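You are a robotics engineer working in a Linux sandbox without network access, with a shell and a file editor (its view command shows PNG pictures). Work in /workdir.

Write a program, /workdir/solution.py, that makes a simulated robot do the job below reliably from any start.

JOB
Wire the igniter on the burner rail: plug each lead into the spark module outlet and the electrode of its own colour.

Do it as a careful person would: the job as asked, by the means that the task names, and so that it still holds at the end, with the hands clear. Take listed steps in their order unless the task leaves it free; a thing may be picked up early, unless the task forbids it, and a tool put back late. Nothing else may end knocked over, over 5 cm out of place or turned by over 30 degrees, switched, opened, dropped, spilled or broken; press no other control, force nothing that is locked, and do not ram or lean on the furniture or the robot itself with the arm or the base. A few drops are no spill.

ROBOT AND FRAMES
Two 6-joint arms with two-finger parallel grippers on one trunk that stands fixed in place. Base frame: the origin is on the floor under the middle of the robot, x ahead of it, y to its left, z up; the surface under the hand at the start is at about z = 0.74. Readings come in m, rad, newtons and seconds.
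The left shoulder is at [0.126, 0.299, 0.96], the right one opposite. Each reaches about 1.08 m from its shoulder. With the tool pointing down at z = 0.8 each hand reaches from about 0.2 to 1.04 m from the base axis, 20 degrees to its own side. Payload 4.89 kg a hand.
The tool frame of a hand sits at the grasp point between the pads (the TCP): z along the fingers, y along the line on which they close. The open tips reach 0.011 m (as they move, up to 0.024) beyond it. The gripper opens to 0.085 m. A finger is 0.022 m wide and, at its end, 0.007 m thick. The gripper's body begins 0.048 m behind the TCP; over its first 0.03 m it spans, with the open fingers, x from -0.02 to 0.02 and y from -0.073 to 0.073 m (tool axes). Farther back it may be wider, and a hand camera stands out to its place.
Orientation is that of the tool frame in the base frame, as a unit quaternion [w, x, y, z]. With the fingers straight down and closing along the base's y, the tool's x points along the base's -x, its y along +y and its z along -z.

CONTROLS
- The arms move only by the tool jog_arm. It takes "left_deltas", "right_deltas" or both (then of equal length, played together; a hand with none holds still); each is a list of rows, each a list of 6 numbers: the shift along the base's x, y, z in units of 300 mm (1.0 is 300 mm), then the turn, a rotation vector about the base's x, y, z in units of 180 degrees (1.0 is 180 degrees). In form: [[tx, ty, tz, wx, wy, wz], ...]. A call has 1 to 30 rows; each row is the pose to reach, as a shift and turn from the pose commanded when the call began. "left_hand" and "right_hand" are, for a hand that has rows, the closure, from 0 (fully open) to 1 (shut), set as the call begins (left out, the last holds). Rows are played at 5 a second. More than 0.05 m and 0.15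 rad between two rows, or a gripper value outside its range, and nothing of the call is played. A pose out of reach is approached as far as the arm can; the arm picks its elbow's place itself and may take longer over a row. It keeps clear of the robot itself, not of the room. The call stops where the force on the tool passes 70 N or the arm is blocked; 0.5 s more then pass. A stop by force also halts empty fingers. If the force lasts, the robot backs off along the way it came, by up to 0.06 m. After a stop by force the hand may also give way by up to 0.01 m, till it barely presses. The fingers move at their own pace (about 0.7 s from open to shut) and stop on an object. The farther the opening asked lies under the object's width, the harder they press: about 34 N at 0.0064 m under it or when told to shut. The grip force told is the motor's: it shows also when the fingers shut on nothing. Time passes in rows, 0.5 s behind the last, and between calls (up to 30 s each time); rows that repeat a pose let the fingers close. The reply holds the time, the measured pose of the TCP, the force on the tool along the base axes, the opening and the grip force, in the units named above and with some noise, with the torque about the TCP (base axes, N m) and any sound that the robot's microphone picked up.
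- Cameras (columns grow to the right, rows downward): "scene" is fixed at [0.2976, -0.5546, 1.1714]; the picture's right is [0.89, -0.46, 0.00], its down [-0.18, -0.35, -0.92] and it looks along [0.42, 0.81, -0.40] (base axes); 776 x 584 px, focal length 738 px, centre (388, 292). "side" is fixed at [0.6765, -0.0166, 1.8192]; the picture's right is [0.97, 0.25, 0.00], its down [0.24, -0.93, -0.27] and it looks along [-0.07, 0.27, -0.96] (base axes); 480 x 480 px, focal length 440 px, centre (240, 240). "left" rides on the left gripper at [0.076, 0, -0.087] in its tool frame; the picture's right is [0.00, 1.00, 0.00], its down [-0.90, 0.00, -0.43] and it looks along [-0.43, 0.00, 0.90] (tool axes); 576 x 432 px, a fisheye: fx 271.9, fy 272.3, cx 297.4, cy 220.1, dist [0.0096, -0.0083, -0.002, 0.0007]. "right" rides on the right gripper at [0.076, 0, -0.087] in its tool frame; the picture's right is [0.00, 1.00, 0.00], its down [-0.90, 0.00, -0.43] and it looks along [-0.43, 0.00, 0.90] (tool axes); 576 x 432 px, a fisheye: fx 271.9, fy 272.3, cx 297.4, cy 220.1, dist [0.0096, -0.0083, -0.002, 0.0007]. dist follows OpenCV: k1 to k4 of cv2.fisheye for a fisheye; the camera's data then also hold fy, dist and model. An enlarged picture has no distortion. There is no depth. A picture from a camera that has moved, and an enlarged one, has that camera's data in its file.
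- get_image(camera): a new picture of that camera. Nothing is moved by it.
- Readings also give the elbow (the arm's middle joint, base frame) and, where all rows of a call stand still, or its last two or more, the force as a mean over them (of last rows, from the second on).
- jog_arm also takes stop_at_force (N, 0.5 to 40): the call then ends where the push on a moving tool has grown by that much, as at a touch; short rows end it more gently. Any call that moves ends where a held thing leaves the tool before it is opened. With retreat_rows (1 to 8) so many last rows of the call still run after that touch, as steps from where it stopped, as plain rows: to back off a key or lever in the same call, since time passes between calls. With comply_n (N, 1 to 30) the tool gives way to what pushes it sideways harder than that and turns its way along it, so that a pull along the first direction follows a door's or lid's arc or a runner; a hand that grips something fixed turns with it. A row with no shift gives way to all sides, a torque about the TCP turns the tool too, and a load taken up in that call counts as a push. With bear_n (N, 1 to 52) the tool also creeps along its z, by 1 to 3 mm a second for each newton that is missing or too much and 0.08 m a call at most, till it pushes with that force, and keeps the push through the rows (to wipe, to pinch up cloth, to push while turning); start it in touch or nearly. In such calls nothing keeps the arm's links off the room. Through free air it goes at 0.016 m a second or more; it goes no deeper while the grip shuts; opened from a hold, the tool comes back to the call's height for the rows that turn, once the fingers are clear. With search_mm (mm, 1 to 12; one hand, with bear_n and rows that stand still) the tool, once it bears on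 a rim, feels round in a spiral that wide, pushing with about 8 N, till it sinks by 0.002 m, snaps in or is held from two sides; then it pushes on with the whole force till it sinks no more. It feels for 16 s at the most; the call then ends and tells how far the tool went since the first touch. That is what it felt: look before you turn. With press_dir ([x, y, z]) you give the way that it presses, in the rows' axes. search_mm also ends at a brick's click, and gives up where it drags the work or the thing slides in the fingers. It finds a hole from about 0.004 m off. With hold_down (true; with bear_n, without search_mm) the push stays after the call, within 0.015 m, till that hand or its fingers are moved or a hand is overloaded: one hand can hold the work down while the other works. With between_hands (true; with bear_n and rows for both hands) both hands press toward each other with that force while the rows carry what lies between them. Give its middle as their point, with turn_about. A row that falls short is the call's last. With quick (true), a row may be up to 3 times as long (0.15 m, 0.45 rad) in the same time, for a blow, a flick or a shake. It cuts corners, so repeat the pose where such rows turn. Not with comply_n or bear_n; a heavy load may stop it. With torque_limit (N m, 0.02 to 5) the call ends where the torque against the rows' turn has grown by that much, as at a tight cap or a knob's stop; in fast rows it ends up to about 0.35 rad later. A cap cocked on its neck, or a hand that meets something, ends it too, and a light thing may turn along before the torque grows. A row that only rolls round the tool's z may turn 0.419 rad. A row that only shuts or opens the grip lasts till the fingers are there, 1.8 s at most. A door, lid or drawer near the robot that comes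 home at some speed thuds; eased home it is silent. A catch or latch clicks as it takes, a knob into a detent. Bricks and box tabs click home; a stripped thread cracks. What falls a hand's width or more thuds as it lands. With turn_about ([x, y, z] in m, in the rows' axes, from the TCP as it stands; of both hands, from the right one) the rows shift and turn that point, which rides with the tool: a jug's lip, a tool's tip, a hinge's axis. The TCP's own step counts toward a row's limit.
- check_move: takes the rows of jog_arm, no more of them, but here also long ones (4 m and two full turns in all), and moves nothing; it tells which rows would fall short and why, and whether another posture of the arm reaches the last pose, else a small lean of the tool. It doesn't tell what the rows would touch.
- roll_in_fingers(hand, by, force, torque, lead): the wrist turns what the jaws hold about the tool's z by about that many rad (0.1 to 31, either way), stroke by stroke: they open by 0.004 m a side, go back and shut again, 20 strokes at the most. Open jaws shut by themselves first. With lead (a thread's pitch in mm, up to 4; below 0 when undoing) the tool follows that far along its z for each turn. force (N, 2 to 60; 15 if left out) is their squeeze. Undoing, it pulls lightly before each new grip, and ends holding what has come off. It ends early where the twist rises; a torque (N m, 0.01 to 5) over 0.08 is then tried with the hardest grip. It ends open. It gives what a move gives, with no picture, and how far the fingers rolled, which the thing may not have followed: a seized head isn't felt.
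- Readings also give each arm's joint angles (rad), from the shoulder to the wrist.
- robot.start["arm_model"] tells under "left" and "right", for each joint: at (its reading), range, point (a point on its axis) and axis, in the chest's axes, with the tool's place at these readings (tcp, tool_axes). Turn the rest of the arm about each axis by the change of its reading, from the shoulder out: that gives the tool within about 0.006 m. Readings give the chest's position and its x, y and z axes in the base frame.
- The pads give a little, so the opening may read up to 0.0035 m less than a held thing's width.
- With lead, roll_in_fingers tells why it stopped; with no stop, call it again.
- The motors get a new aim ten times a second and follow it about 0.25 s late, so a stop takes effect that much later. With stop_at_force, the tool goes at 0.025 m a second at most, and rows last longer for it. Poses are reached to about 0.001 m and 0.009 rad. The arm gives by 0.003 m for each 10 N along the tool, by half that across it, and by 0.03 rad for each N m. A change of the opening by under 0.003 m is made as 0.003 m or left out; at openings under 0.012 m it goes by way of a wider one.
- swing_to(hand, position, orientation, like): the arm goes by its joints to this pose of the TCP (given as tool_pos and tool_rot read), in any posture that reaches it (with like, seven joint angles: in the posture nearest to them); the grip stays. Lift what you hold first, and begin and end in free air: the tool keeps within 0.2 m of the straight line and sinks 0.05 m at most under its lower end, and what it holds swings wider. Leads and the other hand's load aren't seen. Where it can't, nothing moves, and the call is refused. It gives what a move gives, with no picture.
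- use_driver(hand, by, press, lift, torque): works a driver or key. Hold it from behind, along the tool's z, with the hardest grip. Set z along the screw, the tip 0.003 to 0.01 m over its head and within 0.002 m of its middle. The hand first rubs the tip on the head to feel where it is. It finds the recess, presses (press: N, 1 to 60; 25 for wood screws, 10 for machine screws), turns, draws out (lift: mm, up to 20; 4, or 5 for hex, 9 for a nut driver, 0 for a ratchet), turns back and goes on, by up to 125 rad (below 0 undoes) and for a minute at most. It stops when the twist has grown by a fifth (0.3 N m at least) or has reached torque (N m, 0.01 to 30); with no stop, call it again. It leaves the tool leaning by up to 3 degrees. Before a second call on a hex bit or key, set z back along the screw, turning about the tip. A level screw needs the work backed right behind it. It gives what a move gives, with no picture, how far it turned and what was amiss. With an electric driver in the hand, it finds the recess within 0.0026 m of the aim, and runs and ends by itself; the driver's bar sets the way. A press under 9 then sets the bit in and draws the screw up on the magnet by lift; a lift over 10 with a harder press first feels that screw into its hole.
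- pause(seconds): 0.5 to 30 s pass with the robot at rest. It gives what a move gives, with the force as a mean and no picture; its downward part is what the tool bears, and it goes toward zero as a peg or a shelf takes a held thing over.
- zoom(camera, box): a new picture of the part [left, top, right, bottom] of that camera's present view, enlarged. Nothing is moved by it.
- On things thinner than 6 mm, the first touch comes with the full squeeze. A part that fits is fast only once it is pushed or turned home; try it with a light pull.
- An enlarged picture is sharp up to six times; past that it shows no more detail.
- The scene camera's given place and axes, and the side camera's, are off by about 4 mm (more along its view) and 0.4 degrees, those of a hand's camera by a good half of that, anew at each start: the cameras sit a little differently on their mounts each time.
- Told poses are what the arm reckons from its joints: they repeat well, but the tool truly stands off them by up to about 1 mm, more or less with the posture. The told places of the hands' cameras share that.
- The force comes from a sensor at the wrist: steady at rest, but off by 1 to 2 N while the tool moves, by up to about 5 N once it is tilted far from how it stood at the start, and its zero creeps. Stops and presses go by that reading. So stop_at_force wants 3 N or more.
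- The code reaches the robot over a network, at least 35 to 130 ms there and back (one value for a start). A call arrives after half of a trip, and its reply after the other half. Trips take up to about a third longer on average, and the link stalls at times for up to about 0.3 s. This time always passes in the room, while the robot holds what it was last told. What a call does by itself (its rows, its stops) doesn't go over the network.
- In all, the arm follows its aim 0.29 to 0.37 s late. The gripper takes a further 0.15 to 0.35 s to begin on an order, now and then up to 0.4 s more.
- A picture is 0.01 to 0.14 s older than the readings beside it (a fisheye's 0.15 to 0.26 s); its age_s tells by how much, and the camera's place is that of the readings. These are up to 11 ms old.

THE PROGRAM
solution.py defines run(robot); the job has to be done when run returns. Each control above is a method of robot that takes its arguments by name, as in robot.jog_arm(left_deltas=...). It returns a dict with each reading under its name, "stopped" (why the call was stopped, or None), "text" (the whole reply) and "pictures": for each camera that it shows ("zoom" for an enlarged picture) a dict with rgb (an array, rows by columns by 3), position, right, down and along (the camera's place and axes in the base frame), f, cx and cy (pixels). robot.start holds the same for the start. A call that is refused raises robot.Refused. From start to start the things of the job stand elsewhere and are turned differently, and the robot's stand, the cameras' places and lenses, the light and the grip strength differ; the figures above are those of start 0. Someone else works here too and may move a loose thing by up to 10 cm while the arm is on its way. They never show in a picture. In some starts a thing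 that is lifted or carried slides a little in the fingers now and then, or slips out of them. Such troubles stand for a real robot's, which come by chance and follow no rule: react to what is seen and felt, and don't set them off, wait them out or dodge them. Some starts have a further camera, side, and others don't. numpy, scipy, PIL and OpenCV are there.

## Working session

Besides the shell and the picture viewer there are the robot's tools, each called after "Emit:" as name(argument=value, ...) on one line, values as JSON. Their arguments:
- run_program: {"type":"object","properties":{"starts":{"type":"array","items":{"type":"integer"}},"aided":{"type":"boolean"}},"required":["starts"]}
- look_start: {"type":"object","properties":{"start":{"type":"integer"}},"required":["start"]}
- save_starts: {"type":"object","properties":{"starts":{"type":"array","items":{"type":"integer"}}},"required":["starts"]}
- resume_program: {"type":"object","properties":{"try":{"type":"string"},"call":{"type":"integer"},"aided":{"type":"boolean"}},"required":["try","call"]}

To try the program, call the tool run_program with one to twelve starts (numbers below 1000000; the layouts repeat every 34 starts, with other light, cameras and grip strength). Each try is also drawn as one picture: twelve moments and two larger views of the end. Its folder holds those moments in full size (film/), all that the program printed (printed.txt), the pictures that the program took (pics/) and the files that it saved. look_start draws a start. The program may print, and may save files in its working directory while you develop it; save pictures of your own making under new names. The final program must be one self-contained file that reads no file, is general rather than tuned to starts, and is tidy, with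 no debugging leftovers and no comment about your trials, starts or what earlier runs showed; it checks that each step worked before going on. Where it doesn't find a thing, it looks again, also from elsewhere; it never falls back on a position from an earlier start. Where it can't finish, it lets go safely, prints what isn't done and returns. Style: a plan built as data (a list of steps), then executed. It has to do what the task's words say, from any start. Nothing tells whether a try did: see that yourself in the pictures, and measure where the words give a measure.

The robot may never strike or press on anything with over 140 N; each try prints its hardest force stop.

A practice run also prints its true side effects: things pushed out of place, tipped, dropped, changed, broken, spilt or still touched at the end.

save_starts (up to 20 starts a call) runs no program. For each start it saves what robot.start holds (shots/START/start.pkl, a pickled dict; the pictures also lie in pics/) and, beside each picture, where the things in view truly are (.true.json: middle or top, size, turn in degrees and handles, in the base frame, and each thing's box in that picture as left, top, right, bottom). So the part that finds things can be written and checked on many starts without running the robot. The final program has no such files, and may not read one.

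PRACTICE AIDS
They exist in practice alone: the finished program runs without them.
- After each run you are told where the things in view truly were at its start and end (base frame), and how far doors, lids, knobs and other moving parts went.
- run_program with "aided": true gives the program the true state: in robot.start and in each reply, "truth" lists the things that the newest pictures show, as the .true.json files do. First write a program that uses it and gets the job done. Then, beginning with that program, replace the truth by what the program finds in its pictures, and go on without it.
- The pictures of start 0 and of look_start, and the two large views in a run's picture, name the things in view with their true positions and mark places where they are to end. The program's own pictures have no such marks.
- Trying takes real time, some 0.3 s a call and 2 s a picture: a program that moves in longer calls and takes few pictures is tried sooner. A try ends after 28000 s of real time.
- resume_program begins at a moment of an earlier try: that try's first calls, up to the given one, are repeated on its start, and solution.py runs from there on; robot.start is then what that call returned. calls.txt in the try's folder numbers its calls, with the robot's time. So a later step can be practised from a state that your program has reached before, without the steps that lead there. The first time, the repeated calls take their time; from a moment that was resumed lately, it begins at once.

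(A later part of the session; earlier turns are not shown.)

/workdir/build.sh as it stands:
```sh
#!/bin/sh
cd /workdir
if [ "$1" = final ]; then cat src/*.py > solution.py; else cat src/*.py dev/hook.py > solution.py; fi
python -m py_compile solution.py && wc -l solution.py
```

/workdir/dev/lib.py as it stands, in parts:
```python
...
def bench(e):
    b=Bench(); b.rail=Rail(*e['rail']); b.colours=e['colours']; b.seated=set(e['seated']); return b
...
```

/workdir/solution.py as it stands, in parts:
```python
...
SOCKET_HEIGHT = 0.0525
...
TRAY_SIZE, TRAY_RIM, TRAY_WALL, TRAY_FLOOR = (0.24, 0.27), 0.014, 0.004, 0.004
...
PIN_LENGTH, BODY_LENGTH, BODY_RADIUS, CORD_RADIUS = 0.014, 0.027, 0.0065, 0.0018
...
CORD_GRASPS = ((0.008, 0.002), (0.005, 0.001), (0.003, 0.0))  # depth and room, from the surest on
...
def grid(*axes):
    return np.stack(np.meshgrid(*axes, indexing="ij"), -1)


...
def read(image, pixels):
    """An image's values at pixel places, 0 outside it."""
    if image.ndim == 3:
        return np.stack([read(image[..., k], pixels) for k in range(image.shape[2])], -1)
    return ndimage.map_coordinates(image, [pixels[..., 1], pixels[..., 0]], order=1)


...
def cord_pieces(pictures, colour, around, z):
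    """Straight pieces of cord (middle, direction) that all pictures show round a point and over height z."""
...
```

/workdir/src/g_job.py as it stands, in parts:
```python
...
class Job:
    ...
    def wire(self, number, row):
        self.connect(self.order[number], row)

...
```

```bash
cd /workdir && cat src/f_bench.py; sed -n 1,220p src/g_job.py
```

```text
# ---------------------------------------------------------------- what stands where, and how the hand fits in

JAWS = grid(*[np.linspace(-PAD, PAD, 12)] * 2, np.linspace(0.0, FINGERTIP, 12))  # points between the pads


@cache
def hand_spheres(opening):
    """Spheres (x, y, z, radius) in the tool's axes that cover the gripper, its camera and its tips' way as they shut."""
    h = opening / 2
    half = [(x, y, FINGERTIP - 0.0015, 0.0015) for x in (-0.0095, -0.003, 0.003, 0.0095)
            for y in np.arange(h + 0.006, BODY_RADIUS, -0.0045)]
    half += [(x, h + 0.0065, z, 0.007) for x in (-0.0045, 0.0045) for z in (0.012, 0.002, -0.008)]
    half += [(x, h + 0.011, -0.021, 0.012) for x in (-0.008, 0.008)]
    half += [(0, h + 0.024, -0.027, 0.012), (0, h + 0.032, -0.047, 0.014), (0, 0.052, -0.07, 0.02),
             (0, 0.015, -0.045, 0.022), (0, 0.02, -0.075, 0.028)]
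    middle = [(0, 0, -0.105, 0.043), (0, 0, -0.145, 0.043), (0, 0, -0.19, 0.052), (0, 0, -0.242, 0.068),
              (0.082, 0, -0.099, 0.027), (0.055, 0, -0.11, 0.018)]
    return np.r_[half, np.multiply(half, (1, -1, 1, 1)), middle]


class Obstacles:
    """Boxes, each given as (middle, yaw, size)."""

    def __init__(self, boxes):
        self.middles, yaws, self.sizes = (np.array(column) for column in zip(*boxes))
        self.axes = turn(yaws[:, None] * UP)

    def distance(self, points):
        local = np.einsum("pbi,bij->pbj", points[:, None] - self.middles, self.axes)
        beyond = np.abs(local) - self.sizes / 2
        return (np.linalg.norm(np.maximum(beyond, 0), axis=-1) + np.minimum(beyond.max(-1), 0)).min(1)

    def clearance(self, poses, opening):
        spheres = hand_spheres(opening)
        return min((self.distance(pose.position + spheres[:, :3] @ pose.axes.T) - spheres[:, 3]).min()
                   for pose in poses)


class Bench:
    """All that is known of the things on the table."""

    def __init__(self):
        self.rail, self.table, self.colours, self.trays = None, None, {}, []
        self.seated, self.standing = set(), {}
        self.loose = {colour: [] for colour in COLOURS}

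    @property
    def height(self):
        return TABLE_HEIGHT if self.rail is None else self.rail.origin[2] - SOCKET_HEIGHT

    def socket(self, name):
        return self.rail.sockets[self.colours[name]]

    def fast_ends(self, colour):
        return [self.socket(name) for name in self.seated if name[0] == colour]

    @property
    def open_sockets(self):
        return {name: index for name, index in self.colours.items() if name not in self.seated}

    def note_furniture(self, picture):
        seen = find_table(picture, self.height)
        if seen is not None:
            both = seen if self.table is None else np.r_[seen, self.table]
            self.table = np.array([both.min(0), both.max(0)])
            for tray in find_trays(picture, self.height, self.table):
                self.trays = [old for old in self.trays if np.linalg.norm(old.middle - tray.middle) > 0.2] + [tray]

    def loose_plugs(self, picture, colour, on_sockets=False):
        """What looks like a loose plug of a colour, as (likeness, rough pose).

        A socket's coloured cap looks much the same, so open sockets are left out unless asked for.
        """
        taken = [end + s * UP for end in self.fast_ends(colour) for s in (0, 0.015, 0.03)]
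        taken += [self.socket(name) for name in self.open_sockets if name[0] == colour and not on_sockets]
        found = [plug_on_ray(picture, colour, ray, self.height) for ray in plug_patches(picture, colour, self.height)
                 if all(np.linalg.norm(np.cross(point - picture.position, ray)) > 0.013 for point in taken)]
        return [(score, plug) for score, plug in found if score > 0.55]

    def obstacles(self, others=(), floors=True):
        """The rail with its plugs, the trays' rims and other plugs; with floors, also what these lie on."""
        parts = RAIL_PARTS + [(SOCKETS[self.colours[name]] + 0.021 * UP, (0.013, 0.013, 0.042)) for name in self.seated]
        boxes = [(self.rail.to_base(middle), self.rail.yaw, size) for middle, size in parts]
        for tray, side in product(self.trays, np.r_[np.eye(2), -np.eye(2)]):
            middle = tray.middle + yawed(tray.yaw)[:, :2] @ (side * (tray.size - TRAY_WALL) / 2)
            boxes.append((middle, tray.yaw, (*np.where(side, TRAY_WALL, tray.size) + 0.005, 2 * TRAY_RIM)))
        boxes += [(plug.middle, plug.yaw, (BODY_LENGTH, 2 * BODY_RADIUS, 2 * BODY_RADIUS)) for plug in others]
        if floors:
            boxes.append(((0.0, 0.0, self.height - 0.5 - TOUCH), 0.0, (4.0, 4.0, 1.0)))
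            boxes += [(tray.middle - TOUCH * UP, tray.yaw, (*tray.size, 2 * TRAY_FLOOR)) for tray in self.trays]
        return Obstacles(boxes)

    def within_walls(self, joints):
        """Walls may stand at the table's far edge and at its sides, so the wrist keeps within them."""
        if self.table is None:
            return True
        (_, right), (far, left) = self.table
        x, y, _ = joints[3:].T
        return x.max() < far - WALL_MARGIN and right + WALL_MARGIN < y.min() and y.max() < left - WALL_MARGIN


@dataclass(frozen=True)
class Grasp:
    """A way to take a plug: the fingers lean back over its cord and reach by depth past its axis."""
    yaw: float
    lean: float
    depth: float
    opening: float

    def pose(self, plug):
        rise = np.arctan2(plug.axis[2], plug.axis @ heading(self.yaw))
        across = np.cos(rise) * UP - np.sin(rise) * heading(self.yaw)
        tips = plug.at(0.004 + PAD * np.cos(self.lean)) + across * (PAD * abs(np.sin(self.lean)) - self.depth)
        pose = Pose(tips, self.yaw, rise - self.lean)
        return pose.shifted(-FINGERTIP * pose.axes[:, 2])


def between_pads(plug):
    """A plug in the tool's axes, once the shutting pads have centred it and set it straight."""
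    return Plug(plug.front * [1, 0, 1], unit(plug.axis * [1, 0, 1]))


def lean_of(held):
    return np.arctan2(-held.axis[2], -held.axis[0])


def placing(held, point, yaw, rise):
    """The pose that puts a held plug's front at a point, with its axis at that rise."""
    pose = Pose(point, yaw, rise - lean_of(held))
    return pose.shifted(-pose.axes @ held.front)


def bite(held):
    """How far the pads reach past the axis of a held plug."""
    across = unit(np.cross(held.axis, (0.0, -1.0, 0.0)))
    return abs(across[0]) * PAD + across[2] * FINGERTIP - across @ held.front


def nominal_hold(lean):
    plug = Plug(np.zeros(3), heading(0.0))
    return Grasp(0.0, lean, GRASP_DEPTHS[1], 0.0).pose(plug).to_tool(plug)


def regrasps(spot, yaw):
    """The poses that take a plug well after it was laid down, also if its cord has swung it round a little."""
    return [placing(nominal_hold(LEANS[0]), spot, yaw + swing, 0.0) for swing in (0.0, -0.35, 0.35)]


# ---------------------------------------------------------------- the job

class Job:
    def __init__(self, robot):
        self.robot = robot
        self.arm = Arm(robot, "left")
        self.eye = Eye(self.arm)
        self.bench = Bench()
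        self.order = list(COLOURS)
        self.held, self.source = None, None
        self.tried, self.blocked, self.doubted = [], [], set()

    # -------- moving and looking

    def reaches(self, pose):
        joints = self.arm.joints_at(pose)
        return joints is not None and self.bench.within_walls(joints)

    def ease(self, goal, guard=8, rest=0):
        """Go slowly to a pose, and no farther once something holds the hand back."""
        if not self.arm.move(goal, guard=guard, rest=rest):
            raise Trouble(self.arm.reply["stopped"])

    def rise(self):
        """Go up into the free air over the cords. Returns its height."""
        level = self.bench.height + CRUISE
        if self.arm.pose.position[2] < level - 0.01:
            self.ease(self.arm.pose.at_height(level))
        return level

    def travel(self, goal, opening=None):
        level = self.rise()
        for pose in [goal.at_height(level)] * bool(goal.position[2] < level - 0.01) + [goal]:
            if not self.arm.move(pose, opening, rest=2 * (pose is goal)):
                raise Trouble(self.arm.reply["stopped"])

    def look(self, target, distance, ways):
        """Aim the camera at a point in the first of the ways (yaw, pitch, aside) that is in reach."""
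        for way in ways:
            pose = self.eye.viewpoint(np.asarray(target), distance, *way)
            if self.reaches(pose):
                return self.travel(pose)
        raise Trouble("no view of the place is in reach")

    def overview(self, spot, distance, pitch=-0.1):
        self.look(spot, distance, product((0.0, 0.5, -0.5), pitch + np.array([0.0, 0.25, 0.5])))
        picture = self.eye.whole()
        self.bench.note_furniture(picture)
        return picture

    def rail_views(self, ways):
        """Enlarged pictures of the sockets, each with the tool's axes."""
        rail, views = self.bench.rail, []
        middle = rail.sockets.mean(0)
        for yaw, pitch in ways:
            self.look(middle, 0.25, [(rail.yaw + yaw, pitch * share) for share in (1, 0.6, 0.2, -0.3)])
            views.append((self.eye.close(middle, 0.14), self.arm.measured[1]))
        return views

    # -------- taking stock

    def park(self):
        idle = Arm(self.robot, "right")
        if not idle.move(Pose(PARKING, 0.0, 0.0)):
            raise Trouble("the right hand did not get out of the way")

    def survey_rail(self):
        """Find the sockets and their colours, and with them how the camera truly sits on the hand."""
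        bench, z = self.bench, self.bench.height + SOCKET_HEIGHT
        votes, hint = max((find_rail(Picture(data), z) for data in self.robot.start["pictures"].values()),
                          key=lambda found: found[0])
        spots = [hint.origin] * bool(votes > 4) + [(x, y, z) for x in (0.7, 0.55) for y in (0.3, 0.55, 0.05)]
        for spot, pitch in product(spots, (-0.1, 0.35, -0.55)):
            with suppress(Trouble):
                votes, rail = find_rail(self.overview(spot, 0.4, pitch), z)
                if votes < 5.5:
                    continue
                bench.rail = rail
                views = self.rail_views([(0.0, -0.5), (1.4, 0.35), (0.0, 0.7), (-1.4, 0.35)])
                colours = socket_colours([picture for picture, _ in views], rail)
                views = [(picture, axes, find_holes(picture, rail, colours, 0.009)) for picture, axes in views]
                if len(colours) == len(SOCKETS) and min(len(holes) for _, _, holes in views) >= 3:
                    rail, error, misses = fit_rail_and_mount(views, rail)
                    if np.percentile(misses, 80) < 0.001:
                        bench.rail, bench.colours, self.eye.error = rail, colours, error
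                        return
        raise Trouble("the burner rail was not found")

    def survey_leads(self):
        """Look to both sides of the rail, and put the leads in order: side by side, the inner one first."""
        bench = self.bench
        for side in (-0.3, 0.3):
            with suppress(Trouble):
                self.look_for_plugs(bench.rail.to_base((-0.03, side, -0.04)))

        def rank(colour):
            places = [plug.middle for plug in bench.loose[colour]] or [bench.rail.origin]
            aside = (np.mean(places, axis=0) - bench.rail.origin) @ heading(bench.rail.yaw + np.pi / 2)
            return aside <= 0, abs(aside)

        self.order.sort(key=rank)

    def look_for_plugs(self, spot):
        """Take an overview, and note the plugs that show clearly in it."""
        picture = self.overview(spot, 0.34)
        seen = {colour: [plug for score, plug in self.bench.loose_plugs(picture, colour) if score > 0.89]
                for colour in COLOURS}
        self.bench.loose.update({colour: plugs for colour, plugs in seen.items() if plugs})
        return picture, [plug for plugs in seen.values() for plug in plugs]

    def review(self):
        """See whether the rail still stands where it did, and what is in its sockets."""
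        bench = self.bench
        picture = self.overview(bench.rail.origin, 0.4)
        votes, rail = find_rail(picture, bench.rail.origin[2])
        if votes > 3.5 and socket_colours([picture], rail) == bench.colours \
                and np.linalg.norm(rail.sockets - bench.rail.sockets, axis=1).max() > 0.014:
            bench.rail = rail
        pictures = [picture for picture, _ in self.rail_views([(0.7, 0.6), (-0.7, 0.6), (0.0, 0.6)])]
        for picture in pictures:
            holes = find_holes(picture, bench.rail, bench.open_sockets, 0.012)
            if len(holes) > 1:
                bench.rail = shifted_rail(picture, bench.rail, holes)
        lifts = {name: height_in_socket(pictures, name[0], bench.socket(name)) for name in bench.colours}
        bench.seated = {name for name in bench.seated if lifts[name] == 0}
        bench.standing = {name: Plug(bench.socket(name) + lifts[name] * UP, UP)
                          for name in bench.open_sockets if lifts[name] is not None}

    # -------- taking a plug

    def tried_at(self, point):
        """The grasps that were already tried near a point for the present socket."""
        return [grasp for place, grasp in self.tried if np.linalg.norm(place - point) < 0.02]

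    def out_of_reach(self, plug):
        return any(np.linalg.norm(place - plug.middle) < 0.03 for place in self.blocked)

    def locate(self, name):
        """Find the loose plug nearest to a socket. Returns it, a picture from its side and the other plugs."""
        bench, colour, socket = self.bench, name[0], self.bench.socket(name)

        def rank(found):
            score, plug = found
            setbacks = len(self.tried_at(plug.middle)) + 5 * self.out_of_reach(plug)
            return 4 * max(0.9 - score, 0) + np.linalg.norm(plug.middle - socket) + 0.1 * setbacks

        spots = sorted((plug.middle - socket for plug in bench.loose[colour]), key=np.linalg.norm)[:1]
        spots = [socket + spot * min(1, 0.33 / np.linalg.norm(spot)) for spot in spots]
        spots += [bench.rail.to_base((x, y, -0.04)) for x in (-0.07, 0.1) for y in (0.0, 0.28, -0.28)]
        for lenient, spot in product((False, True), spots):
            with suppress(Trouble):
                picture, plugs = self.look_for_plugs(spot)
                for _, rough in sorted(bench.loose_plugs(picture, colour, on_sockets=lenient), key=rank)[:3]:
                    first = self.eye.close(rough.middle, 0.05)
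                    score, plug = plug_on_ray(first, colour, unit(rough.middle - first.position), bench.height)
                    plug, (share,) = fit_plug([first], colour, plug)
                    if score + share > (1.15 if lenient else 1.55):
                        others = [other for other in plugs if np.linalg.norm(other.middle - rough.middle) > 0.005]
                        return *self.measure(colour, plug, first), others
        raise Stuck("no loose plug of this colour was found")

    def measure(self, colour, rough, first):
        """A plug's true pose, from a first picture and a second one from the plug's side."""
        ray = unit(rough.middle - first.position)
        aside = -0.55 if ray @ heading(rough.yaw + np.pi / 2) > 0 else 0.55
        self.look(rough.middle, 0.29, [(yaw, pitch, side) for yaw in (rough.yaw, 0.0) for pitch in (-0.1, 0.2)
                                       for side in (aside, -aside)])
        second = self.eye.close(rough.middle, 0.055)
        middles = along_ray(first, ray, self.bench.height + np.arange(0.005, 0.085, 0.003))
        score, plug = best_plug([first, second], colour, middles, range(-20, 91, 10))
        plug, shares = fit_plug([first, second], colour, plug)
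        if score < 0.6 or shares.min() < 0.35:
            raise Trouble("the plug did not show clearly")
        return plug, second

    def way_in(self, held, name):
        """A yaw at which a plug held like this can be pushed into its socket, or None."""
        obstacles = self.bench.obstacles()
        for yaw in self.bench.rail.yaw + np.array(SIDE_TURNS):
            home = placing(held, self.bench.socket(name), yaw, np.pi / 2)
            if 0.4 < home.pitch < 1.3 and obstacles.clearance([home], OPENINGS[1]) > 0 \
                    and self.reaches(home) and self.reaches(home.shifted((HOVER + PIN_LENGTH) * UP)):
                return yaw
        return None

    def choose_grasp(self, plug, name, others):
        """The best grasp that has room, or None; one that also lets the plug go in comes first."""
        fits = cache(lambda lean: self.way_in(nominal_hold(lean), name) is not None)
        yaws = [plug.yaw + d for d in (0.0, 0.17, -0.17)] + [self.bench.rail.yaw + d for d in SIDE_TURNS]
        obstacles, failed, options = self.bench.obstacles(others), self.tried_at(plug.middle), []
        for yaw, lean, depth, opening in product(yaws, LEANS, GRASP_DEPTHS, OPENINGS):
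            grasp, skew = Grasp(yaw, lean, depth, opening), abs(plug.axis @ heading(yaw + np.pi / 2))
            pose = grasp.pose(plug)
            if skew < 0.18 and -0.95 < pose.pitch < 1.3 and (room := obstacles.clearance([pose], opening)) > 0:
                cost = 3 * abs(lean - 0.82) + 5 * skew + 500 * (GRASP_DEPTHS[0] - depth) + 100 * (OPENINGS[0] - opening)
                cost += 10 * (depth < FIRM_BITE or not fits(lean)) + 0.8 * (room < TOUCH)
                cost += 3 * sum(abs(lean - old.lean) < 0.2 and opening == old.opening for old in failed)
                options.append((cost, grasp))
        for _, grasp in sorted(options, key=lambda option: option[0]):
            if all(self.reaches(grasp.pose(plug).shifted(lift * UP)) for lift in (0.0, CRUISE)):
                return grasp
        return None

    def take(self, name):
        """Take a plug for a socket. False if it could only be taken by its cord."""
        colour = name[0]
        if name in self.bench.standing:
            plug, side, others = self.bench.standing.pop(name), None, []
        else:
            plug, side, others = self.locate(name)
        grasp = self.choose_grasp(plug, name, others)
        if grasp is None or len(self.tried_at(plug.middle)) > 2:
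            self.take_cord(colour, plug, others)
            return False
        self.travel(grasp.pose(plug).shifted(0.06 * UP), grasp.opening)
        if side is not None:
            last = self.eye.close(plug.middle, 0.04)
            if likeness(last, colour, plug.front, plug.axis) < 0.4:
```

```bash
cd /workdir && sed -n 220,460p src/g_job.py; sed -n 60,120p dev/hook.py
```

```text
            if likeness(last, colour, plug.front, plug.axis) < 0.4:
                self.tried.append((plug.middle, grasp))
                raise Trouble("the plug has moved")
            plug, _ = fit_plug([side, last], colour, plug, doubt=(0.002, 0.05))
            grasp = self.choose_grasp(plug, name, others) or grasp
        self.pinch(plug, grasp, 2 * BODY_RADIUS)
        self.bench.loose[colour] = [other for other in self.bench.loose[colour] if other in others]
        return True

    def take_cord(self, colour, plug, others):
        """Take the cord of a plug that the fingers cannot get at, as near to the plug as there is room."""
        bench, pictures, options = self.bench, [], []
        for pitches, aside in (((-0.1, 0.2), -0.45), ((-0.1, 0.2), 0.45), ((0.45, -0.55), 0.0)):
            self.look(plug.middle + 0.08 * heading(plug.yaw), 0.28, product((plug.yaw, 0.0), pitches, [aside]))
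            pictures.append(self.eye.close(plug.at(0.05), 0.11))
        obstacles, sleeve = bench.obstacles(others + [plug], floors=False), plug.at(SLEEVE[-1][0])
        for (point, way), (depth, room) in product(cord_pieces(pictures, colour, plug.middle, bench.height), CORD_GRASPS):
            yaw, length = np.arctan2(way[1], way[0]), np.linalg.norm(point - sleeve)
            piece = Plug(point - (PAD + 0.004) * heading(yaw), heading(yaw))
            grasp = Grasp(yaw, 0.0, min(depth, point[2] - bench.height + TOUCH), OPENINGS[1])
            pose = grasp.pose(piece)
            if length > PAD and abs(way[2]) < 0.85 and not self.tried_at(piece.middle) \
                    and all(np.linalg.norm(end + 0.036 * UP - point) > length for end in bench.fast_ends(colour)) \
                    and not crowded(pictures, colour, pose.position + JAWS @ pose.axes.T) \
                    and obstacles.clearance([pose], grasp.opening) > room:
                options.append((length - 8 * depth, length, piece, grasp))
        for _, length, piece, grasp in sorted(options, key=lambda option: option[0]):
            if self.reaches(grasp.pose(piece)):
                self.travel(grasp.pose(piece).shifted(0.06 * UP), grasp.opening)
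                self.pinch(piece, grasp, 2 * CORD_RADIUS)
                self.held.front = self.held.at(-0.025 - min(length, 0.05))
                bench.loose[colour] = []
                return
        again = self.out_of_reach(plug)
        self.blocked.append(plug.middle)
        raise (Stuck if again else Trouble)("the fingers can get neither at the plug nor at its cord")

    def pinch(self, plug, grasp, width):
        """Come down on a thing of that width, shut the fingers on it and lift it a little."""
        arm, pose = self.arm, grasp.pose(plug)
        self.tried.append((plug.middle, grasp))
        arm.move(pose.shifted(0.05 * UP), grasp.opening)
        arm.move(pose, guard=4, step=0.01)
        if bite(arm.pose.to_tool(plug)) < width / 2 - 0.004:
            raise Trouble("the fingers met something above the plug")
        arm.grip(0.0)
        if not width - 0.0025 < (gap := arm.gap) < width + 0.0015:
            arm.grip(grasp.opening)
            raise Trouble(f"the fingers shut to {gap:.4f} m, not to {width} m")
        self.held, self.source = between_pads(arm.pose.to_tool(plug)), arm.pose
        arm.move(arm.pose.shifted((PIN_LENGTH + 0.002) * UP))

    def check_hold(self, colour):
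        """See how the plug sits in the fingers now."""
        if self.arm.gap < BODY_RADIUS:
            raise Trouble("the plug has slipped out")
        pose = self.arm.pose
        plug = pose.to_base(self.held)
        picture = self.eye.close(plug.at(0.014), 0.032)
        fronts = plug.at(np.arange(-0.014, 0.0141, 0.001))[:, None] + np.outer((0, -0.0015, 0.0015), pose.axes[:, 1])
        scores = likeness(picture, colour, fronts, plug.axis)
        plug = Plug(fronts[scores > scores.max() - 0.03].mean(0), plug.axis)
        seen, (share,) = fit_plug([picture], colour, plug, held=True, doubt=(0.003, 0.1))
        if share < 0.4:
            raise Trouble("the plug does not sit well in the fingers")
        # One picture tells the plug's distance less well than the grasp does.
        ray = unit(seen.middle - picture.position)
        self.held = pose.to_tool(Plug(seen.front - 0.6 * ray * (ray @ (seen.middle - plug.middle)), seen.axis))

    def carry(self, goal):
        """Lift the held plug, turn it on the first part of the way and bring it level to a pose."""
        start, goal = self.arm.pose, self.arm.unwound(goal)
        obstacles, towards = self.bench.obstacles(), (goal.position - start.position) * [1, 1, 0]
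        for lift in (0.035, 0.065, 0.095):
            lifted = start.shifted(lift * UP + 0.06 * towards)
            turned = goal.shifted(-0.7 * towards).at_height(max(goal.position[2] + 0.01, lifted.position[2]))
            if obstacles.clearance(lifted.way_to(turned, 0.01), 2 * BODY_RADIUS) > 0.02:
                break
        self.ease(lifted)
        self.ease(turned)
        self.ease(goal, rest=2)

    # -------- plugging in

    def aim(self, name):
        """The socket's place, checked against the holes that show from here."""
        bench = self.bench
        picture = self.eye.close(bench.socket(name), 0.08)
        holes = find_holes(picture, bench.rail, bench.open_sockets, 0.006)
        if holes:
            return shifted_rail(picture, bench.rail, holes).sockets[bench.colours[name]]
        if name not in self.doubted and len(socket_colours([picture], bench.rail).items() & bench.colours.items()) < 2:
            self.doubted.add(name)
            raise Misfit("the socket does not show where it was")
        return bench.socket(name)

    def plug_in(self, name):
        """Bring the held plug over its socket and push it home. False if it is held wrongly for that."""
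        colour, arm = name[0], self.arm
        yaw = self.way_in(self.held, name)
        if yaw is None or bite(self.held) < FIRM_BITE:
            return False
        self.carry(placing(self.held, self.bench.socket(name) + (HOVER + PIN_LENGTH) * UP, yaw, np.pi / 2))
        socket = self.aim(name)
        for search in (4, 8):
            self.check_hold(colour)
            yaw = self.way_in(self.held, name)
            if yaw is None or bite(self.held) < 0.7 * FIRM_BITE:
                return False
            ready = placing(self.held, socket + (PIN_LENGTH + 0.004) * UP, yaw, np.pi / 2)
            self.ease(ready.at_height(max(arm.pose.position[2], ready.position[2])))
            arm.move(ready, guard=5, step=0.02)
            snapped = arm.press(25, search_mm=search)
            if not snapped and arm.gap > BODY_RADIUS and arm.pose.position[2] < ready.position[2] - 0.009:
                snapped = arm.press(34)
            if snapped:
                self.bench.seated.add(name)
                self.let_go(OPENINGS[1], -0.1 * arm.pose.axes[:, 2])
                return True
            arm.move(ready.shifted(0.016 * UP), rest=2, step=0.005)
            if arm.gap < BODY_RADIUS:
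                break
        raise Misfit("the plug would not snap in")

    # -------- putting right

    def let_go(self, opening, retreat):
        self.arm.grip(opening)
        self.held = None
        self.ease(self.arm.pose.shifted(retreat), guard=6)

    def resting_places(self, colour):
        """Places (spot, yaw) for the held plug, its cord towards the lead's other end; near and roomy ones first."""
        bench, ends, options = self.bench, self.bench.fast_ends(colour), []
        leads = [Plug(plug.at(s), plug.axis) for plugs in bench.loose.values() for plug in plugs
                 for s in np.arange(0, 0.16, 0.03)]
        obstacles = bench.obstacles(leads, floors=False)
        spots = grid(np.arange(-0.1, 0.21, 0.02), np.arange(-0.4, 0.41, 0.02), [TRAY_FLOOR + BODY_RADIUS - SOCKET_HEIGHT])
        for spot in bench.rail.to_base(spots.reshape(-1, 3)):
            x, y, _ = ends[0] - spot if ends else heading(np.clip(wrapped(self.source.yaw), -1, 1))
            yaw = np.arctan2(y, x)
            room = obstacles.distance(spot + np.outer((-0.02, 0.0, 0.02, 0.04), heading(yaw))).min() - 0.015
            far = np.linalg.norm(spot - self.source.position)
            if (0.12 < np.hypot(x, y) < CORD_REACH if ends else far < FREE_SHIFT) and room > 0:
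                room = min(room, obstacles.clearance(regrasps(spot, yaw), OPENINGS[0]), 0.012)
                behind = (spot - bench.rail.origin) @ heading(bench.rail.yaw) > 0.1
                options.append((14 * far - 600 * room + 3 * (behind + len(self.tried_at(spot))), spot, yaw))
        return [option[1:] for option in sorted(options, key=lambda option: option[0])]

    def resting_pose(self, colour):
        """The pose that lays the held plug where it can be taken well: level, or else tilted."""
        obstacles = self.bench.obstacles()
        for (spot, yaw), rise in product(self.resting_places(colour), (0.0, 0.6 * lean_of(self.held))):
            pose = placing(self.held, spot + abs(rise) * PIN_LENGTH * 2 * UP, yaw, rise)
            if obstacles.clearance([pose.shifted(0.004 * UP)], WIDE) > 0 and self.reaches(pose) \
                    and self.reaches(regrasps(spot, yaw)[0]):
                return pose
        raise Trouble("there is no room to lay the plug down")

    def lay_down(self, colour):
        """Lay the held plug at a good place, else back where it was, else right under the hand."""
        arm, opening = self.arm, OPENINGS[0]
        try:
            self.ease(self.resting_pose(colour).at_height(self.rise()))
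            opening = WIDE
        except Trouble:
            with suppress(Trouble):
                self.ease(self.source.at_height(self.rise()))
        arm.move(arm.pose.at_height(self.bench.height + 0.01), guard=4, step=0.02)
        self.bench.loose[colour] = [arm.pose.to_base(self.held)]
        self.let_go(opening, 0.05 * UP)

    def recover(self, colour):
        """Get the hand empty and free after something has gone wrong."""
        if self.held is not None and self.arm.gap > CORD_RADIUS / 2:
            self.lay_down(colour)
        elif self.held is not None:
            self.bench.loose[colour] = [self.arm.pose.to_base(self.held)]
            self.let_go(OPENINGS[0], 0.01 * UP)

    def connect(self, colour, row):
        name, self.tried, self.blocked = (colour, row), [], []
        for _ in range(ATTEMPTS):
            if name in self.bench.seated or self.arm.reply["clock"] > TIME_LIMIT:
                return
            try:
                if not (self.take(name) and self.plug_in(name)):
                    self.lay_down(colour)
            except Trouble as trouble:
                print(f"{colour} {row}: {trouble}")
                if isinstance(trouble, Stuck):
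                    return
                with suppress(Trouble):
                    self.recover(colour)
                    if isinstance(trouble, Misfit):
                        self.review()

    def wire(self, number, row):
        self.connect(self.order[number], row)

    def mend(self):
        """See that every plug stands right down in its socket, and plug in again what does not."""
        for _ in range(3):
            self.review()
            if not self.bench.open_sockets:
                return
            for name in sorted(self.bench.open_sockets, reverse=True):
                self.connect(*name)

    def withdraw(self):
        self.travel(Pose(np.array([0.45, 0.35, self.bench.height + 0.3]), 0.0, 0.0))


PLAN = ([(Job.park,), (Job.survey_rail,), (Job.survey_leads,)]
        + [(Job.wire, number, row) for number in range(len(COLOURS)) for row in ROWS]
        + [(Job.mend,)])


def run(robot):
    job = Job(robot)
    try:
        for step, *arguments in PLAN:
            step(job, *arguments)
    except (Trouble, robot.Refused) as trouble:
        print(f"Stopped early: {trouble}")
    with suppress(Trouble, robot.Refused):
        job.withdraw()
    missing = [f"{colour} {row}" for colour, row in product(COLOURS, ROWS) if (colour, row) not in job.bench.seated]
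    print("Not plugged in: " + ", ".join(missing) if missing else "All four leads are plugged in at both ends.")
def _choose(self,plug,name,others):
    if name in _DEV.get('cord',()) and not self.tried: return None
    return _cg(self,plug,name,others)
Job.choose_grasp=_choose
_ca=Job.carry; _RNG=[None]
def _carry(self,goal):
    if _RNG[0] is None: _RNG[0]=np.random.default_rng(int(self.robot.start['pictures']['left']['rgb'].sum())%100000)
    if _RNG[0].random()<_DEV.get('drop',0):
        ease=self.ease; n=[0]; k=_RNG[0].choice([2,3,3]); share=_RNG[0].random()
        def e2(g,**kw):
            n[0]+=1
            if n[0]==k:
                ease(self.arm.pose.blend(g,share)); _w('  ! DEV DROP'); self.arm.grip(0.04); self.arm.move(self.arm.pose.shifted(0.04*UP-0.03*self.arm.pose.axes[:,2])); self.arm.grip(0.0); raise Trouble('dev drop')
            ease(g,**kw)
        self.ease=e2
        try: _ca(self,goal)
        finally: del self.ease
    else: _ca(self,goal)
Job.carry=_carry
_fm=fit_rail_and_mount
def fit_rail_and_mount(v,r):
    o=_fm(v,r); _w('   mount',[len(x[2]) for x in v],_fmt(o),[(t['centre'],t['yaw']) for t in _things() if t['name']=='burner rail']); return o
_fr=find_rail
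def find_rail(*a):
    o=_fr(*a); _w('   find_rail',_fmt(o)); return o
_fh=find_holes
def find_holes(*a):
    o=_fh(*a); _w('   holes',list(o)); return o
_bp=best_plug
def best_plug(*a):
    o=_bp(*a)
    if a[0][0].dist is None: _w('   best_plug',_fmt(o))
    return o
_lk=likeness
def likeness(p,c,f,*a,**k):
    o=_lk(p,c,f,*a,**k)
    if np.ndim(o)==0: _w('   likeness',_fmt(p),c,'%.2f'%o)
    return o
_dv=Eye.develop
def _develop(self,data):
    p=_dv(self,data); p.n=len(_PICS)
    d=dict(data); d['rgb']=cv2.imencode('.png',data['rgb'])[1]
    _PICS.append(dict(tag=_S['tag'],pic=d,truth=_things(),tool=self.arm.measured,gap=self.arm.gap,white=self.white,error=self.error,t=_S['t'],held=None if _S['job'].held is None else (_S['job'].held.front,_S['job'].held.axis),rail=None if _S['job'].bench.rail is None else (_S['job'].bench.rail.origin,_S['job'].bench.rail.yaw),seated=set(_S['job'].bench.seated),colours=dict(_S['job'].bench.colours)))
    return p
Eye.develop=_develop
_ji=Job.__init__
def _init(self,robot): _S['job']=self; _ji(self,robot)
Job.__init__=_init
_run=run
def run(robot):
    try: _run(_Robot(robot))
    finally:
        b=_S['job'].bench; _w('END table',_fmt(b.table),'trays',[(_r(t.middle),round(np.degrees(t.yaw))) for t in b.trays],'order',_S['job'].order,'sockets',{k:_r(b.socket(k)) for k in b.colours})
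        _pk.dump(_PICS,open('log.pkl','wb'))
```

```bash
cd /workdir && cp -r src dev/src_018 && awk 'length>120{print FILENAME":"FNR": "length}' src/*.py; python -m pyflakes --version; python -m pycodestyle --version; for f in src/*.py; do echo "== $f"; head -c 30 $f | od -c | head -2; tail -c 10 $f | od -c | head -1; done
./build.sh final; python - <<'E'
import ast,re
s=open('solution.py').read(); t=ast.parse(s)
names=set()
for n in ast.walk(t):
    if isinstance(n,(ast.FunctionDef,ast.ClassDef)): names.add(n.name)
for n in t.body:
    if isinstance(n,ast.Assign):
        for x in ast.walk(n.targets[0]):
            if isinstance(x,ast.Name): names.add(x.id)
    if isinstance(n,(ast.Import,ast.ImportFrom)):
        for a in n.names: names.add(a.asname or a.name)
for k in sorted(names):
    c=len(re.findall(r'\b'+k+r'\b',s))
    if c<2: print('unused',k)
E
```

```text
src/f_bench.py:10: 121
src/g_job.py:236: 122
src/g_job.py:357: 122
== src/a_head.py
0000000   "   "   "   W   i   r   e       t   h   e       i   g   n   i
0000020   t   e   r   :       p   l   u   g       e   a   c   h
0000000   "   )   ,       -   1   )  \n  \n  \n
== src/b_picture.py
0000000   #       -   -   -   -   -   -   -   -   -   -   -   -   -   -
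0000020   -   -   -   -   -   -   -   -   -   -   -   -   -   -
0000000   ,       :   ,       0   ]  \n  \n  \n
== src/c_rail.py
0000000   #       -   -   -   -   -   -   -   -   -   -   -   -   -   -
0000020   -   -   -   -   -   -   -   -   -   -   -   -   -   -
0000000   n       t   r   a   y   s  \n  \n  \n
== src/d_plug.py
0000000   #       -   -   -   -   -   -   -   -   -   -   -   -   -   -
0000020   -   -   -   -   -   -   -   -   -   -   -   -   -   -
0000000   =       c   o   l   o   u   r   )  \n
== src/e_arm.py
0000000  \n  \n   #       -   -   -   -   -   -   -   -   -   -   -   -
0000020   -   -   -   -   -   -   -   -   -   -   -   -   -   -
0000000   [   "   z   o   o   m   "   ]   )  \n
== src/f_bench.py
0000000  \n  \n   #       -   -   -   -   -   -   -   -   -   -   -   -
0000020   -   -   -   -   -   -   -   -   -   -   -   -   -   -
0000000   5   ,       0   .   3   5   )   ]  \n
== src/g_job.py
0000000  \n  \n   #       -   -   -   -   -   -   -   -   -   -   -   -
0000020   -   -   -   -   -   -   -   -   -   -   -   -   -   -
0000000   h       e   n   d   s   .   "   )  \n
1274 solution.py
python3.13: No module named pyflakes
python3.13: No module named pycodestyle
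```

```bash
cd /workdir && python - <<'E'
def sub(f,a,b):
    s=open(f).read(); assert s.count(a)==1,(f,a,s.count(a)); open(f,'w').write(s.replace(a,b))
sub('src/f_bench.py','''"""Spheres (x, y, z, radius) in the tool's axes that cover the gripper, its camera and its tips' way as they shut."""''',
 '''"""Spheres (x, y, z, radius in the tool's axes) that cover the gripper, its camera and its shutting tips."""''')
sub('src/g_job.py','''        for (point, way), (depth, room) in product(cord_pieces(pictures, colour, plug.middle, bench.height), CORD_GRASPS):
''','''        pieces = cord_pieces(pictures, colour, plug.middle, bench.height)
        for (point, way), (depth, room) in product(pieces, CORD_GRASPS):
''')
sub('src/g_job.py','''        spots = grid(np.arange(-0.1, 0.21, 0.02), np.arange(-0.4, 0.41, 0.02), [TRAY_FLOOR + BODY_RADIUS - SOCKET_HEIGHT])
''','''        level = TRAY_FLOOR + BODY_RADIUS - SOCKET_HEIGHT
        spots = grid(np.arange(-0.1, 0.21, 0.02), np.arange(-0.4, 0.41, 0.02), [level])
''')
sub('src/g_job.py','''            except Trouble as trouble:
                print(f"{colour} {row}: {trouble}")
''','''            except (Trouble, self.robot.Refused) as trouble:
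                print(f"{colour} {row}: {trouble}")
''')
sub('src/g_job.py','''    def wire(self, number, row):
''','''    def wire(self, number, row):
        """Plug the lead that has this place in the order into its socket in a row."""
''')
sub('src/g_job.py','''    def connect(self, colour, row):
''','''    # -------- the plan's steps

    def connect(self, colour, row):
        """Take a plug and push it home; where that fails, put things right and try again."""
''')
E
./build.sh final; awk 'length>120{print FILENAME":"FNR": "length}' solution.py; grep -n -i -E "start[0-9]|trial|debug|TODO|open\(|pickle|truth" solution.py; sed -n '/the plan.s steps/,$p' solution.py
```

```text
1280 solution.py
    # -------- the plan's steps

    def connect(self, colour, row):
        """Take a plug and push it home; where that fails, put things right and try again."""
        name, self.tried, self.blocked = (colour, row), [], []
        for _ in range(ATTEMPTS):
            if name in self.bench.seated or self.arm.reply["clock"] > TIME_LIMIT:
                return
            try:
                if not (self.take(name) and self.plug_in(name)):
                    self.lay_down(colour)
            except (Trouble, self.robot.Refused) as trouble:
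                print(f"{colour} {row}: {trouble}")
                if isinstance(trouble, Stuck):
                    return
                with suppress(Trouble):
                    self.recover(colour)
                    if isinstance(trouble, Misfit):
                        self.review()

    def wire(self, number, row):
        """Plug the lead that has this place in the order into its socket in a row."""
        self.connect(self.order[number], row)

    def mend(self):
        """See that every plug stands right down in its socket, and plug in again what does not."""
        for _ in range(3):
            self.review()
            if not self.bench.open_sockets:
                return
            for name in sorted(self.bench.open_sockets, reverse=True):
                self.connect(*name)

    def withdraw(self):
        self.travel(Pose(np.array([0.45, 0.35, self.bench.height + 0.3]), 0.0, 0.0))


PLAN = ([(Job.park,), (Job.survey_rail,), (Job.survey_leads,)]
        + [(Job.wire, number, row) for number in range(len(COLOURS)) for row in ROWS]
        + [(Job.mend,)])


def run(robot):
    job = Job(robot)
    try:
        for step, *arguments in PLAN:
            step(job, *arguments)
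    except (Trouble, robot.Refused) as trouble:
        print(f"Stopped early: {trouble}")
    with suppress(Trouble, robot.Refused):
        job.withdraw()
    missing = [f"{colour} {row}" for colour, row in product(COLOURS, ROWS) if (colour, row) not in job.bench.seated]
    print("Not plugged in: " + ", ".join(missing) if missing else "All four leads are plugged in at both ends.")
```

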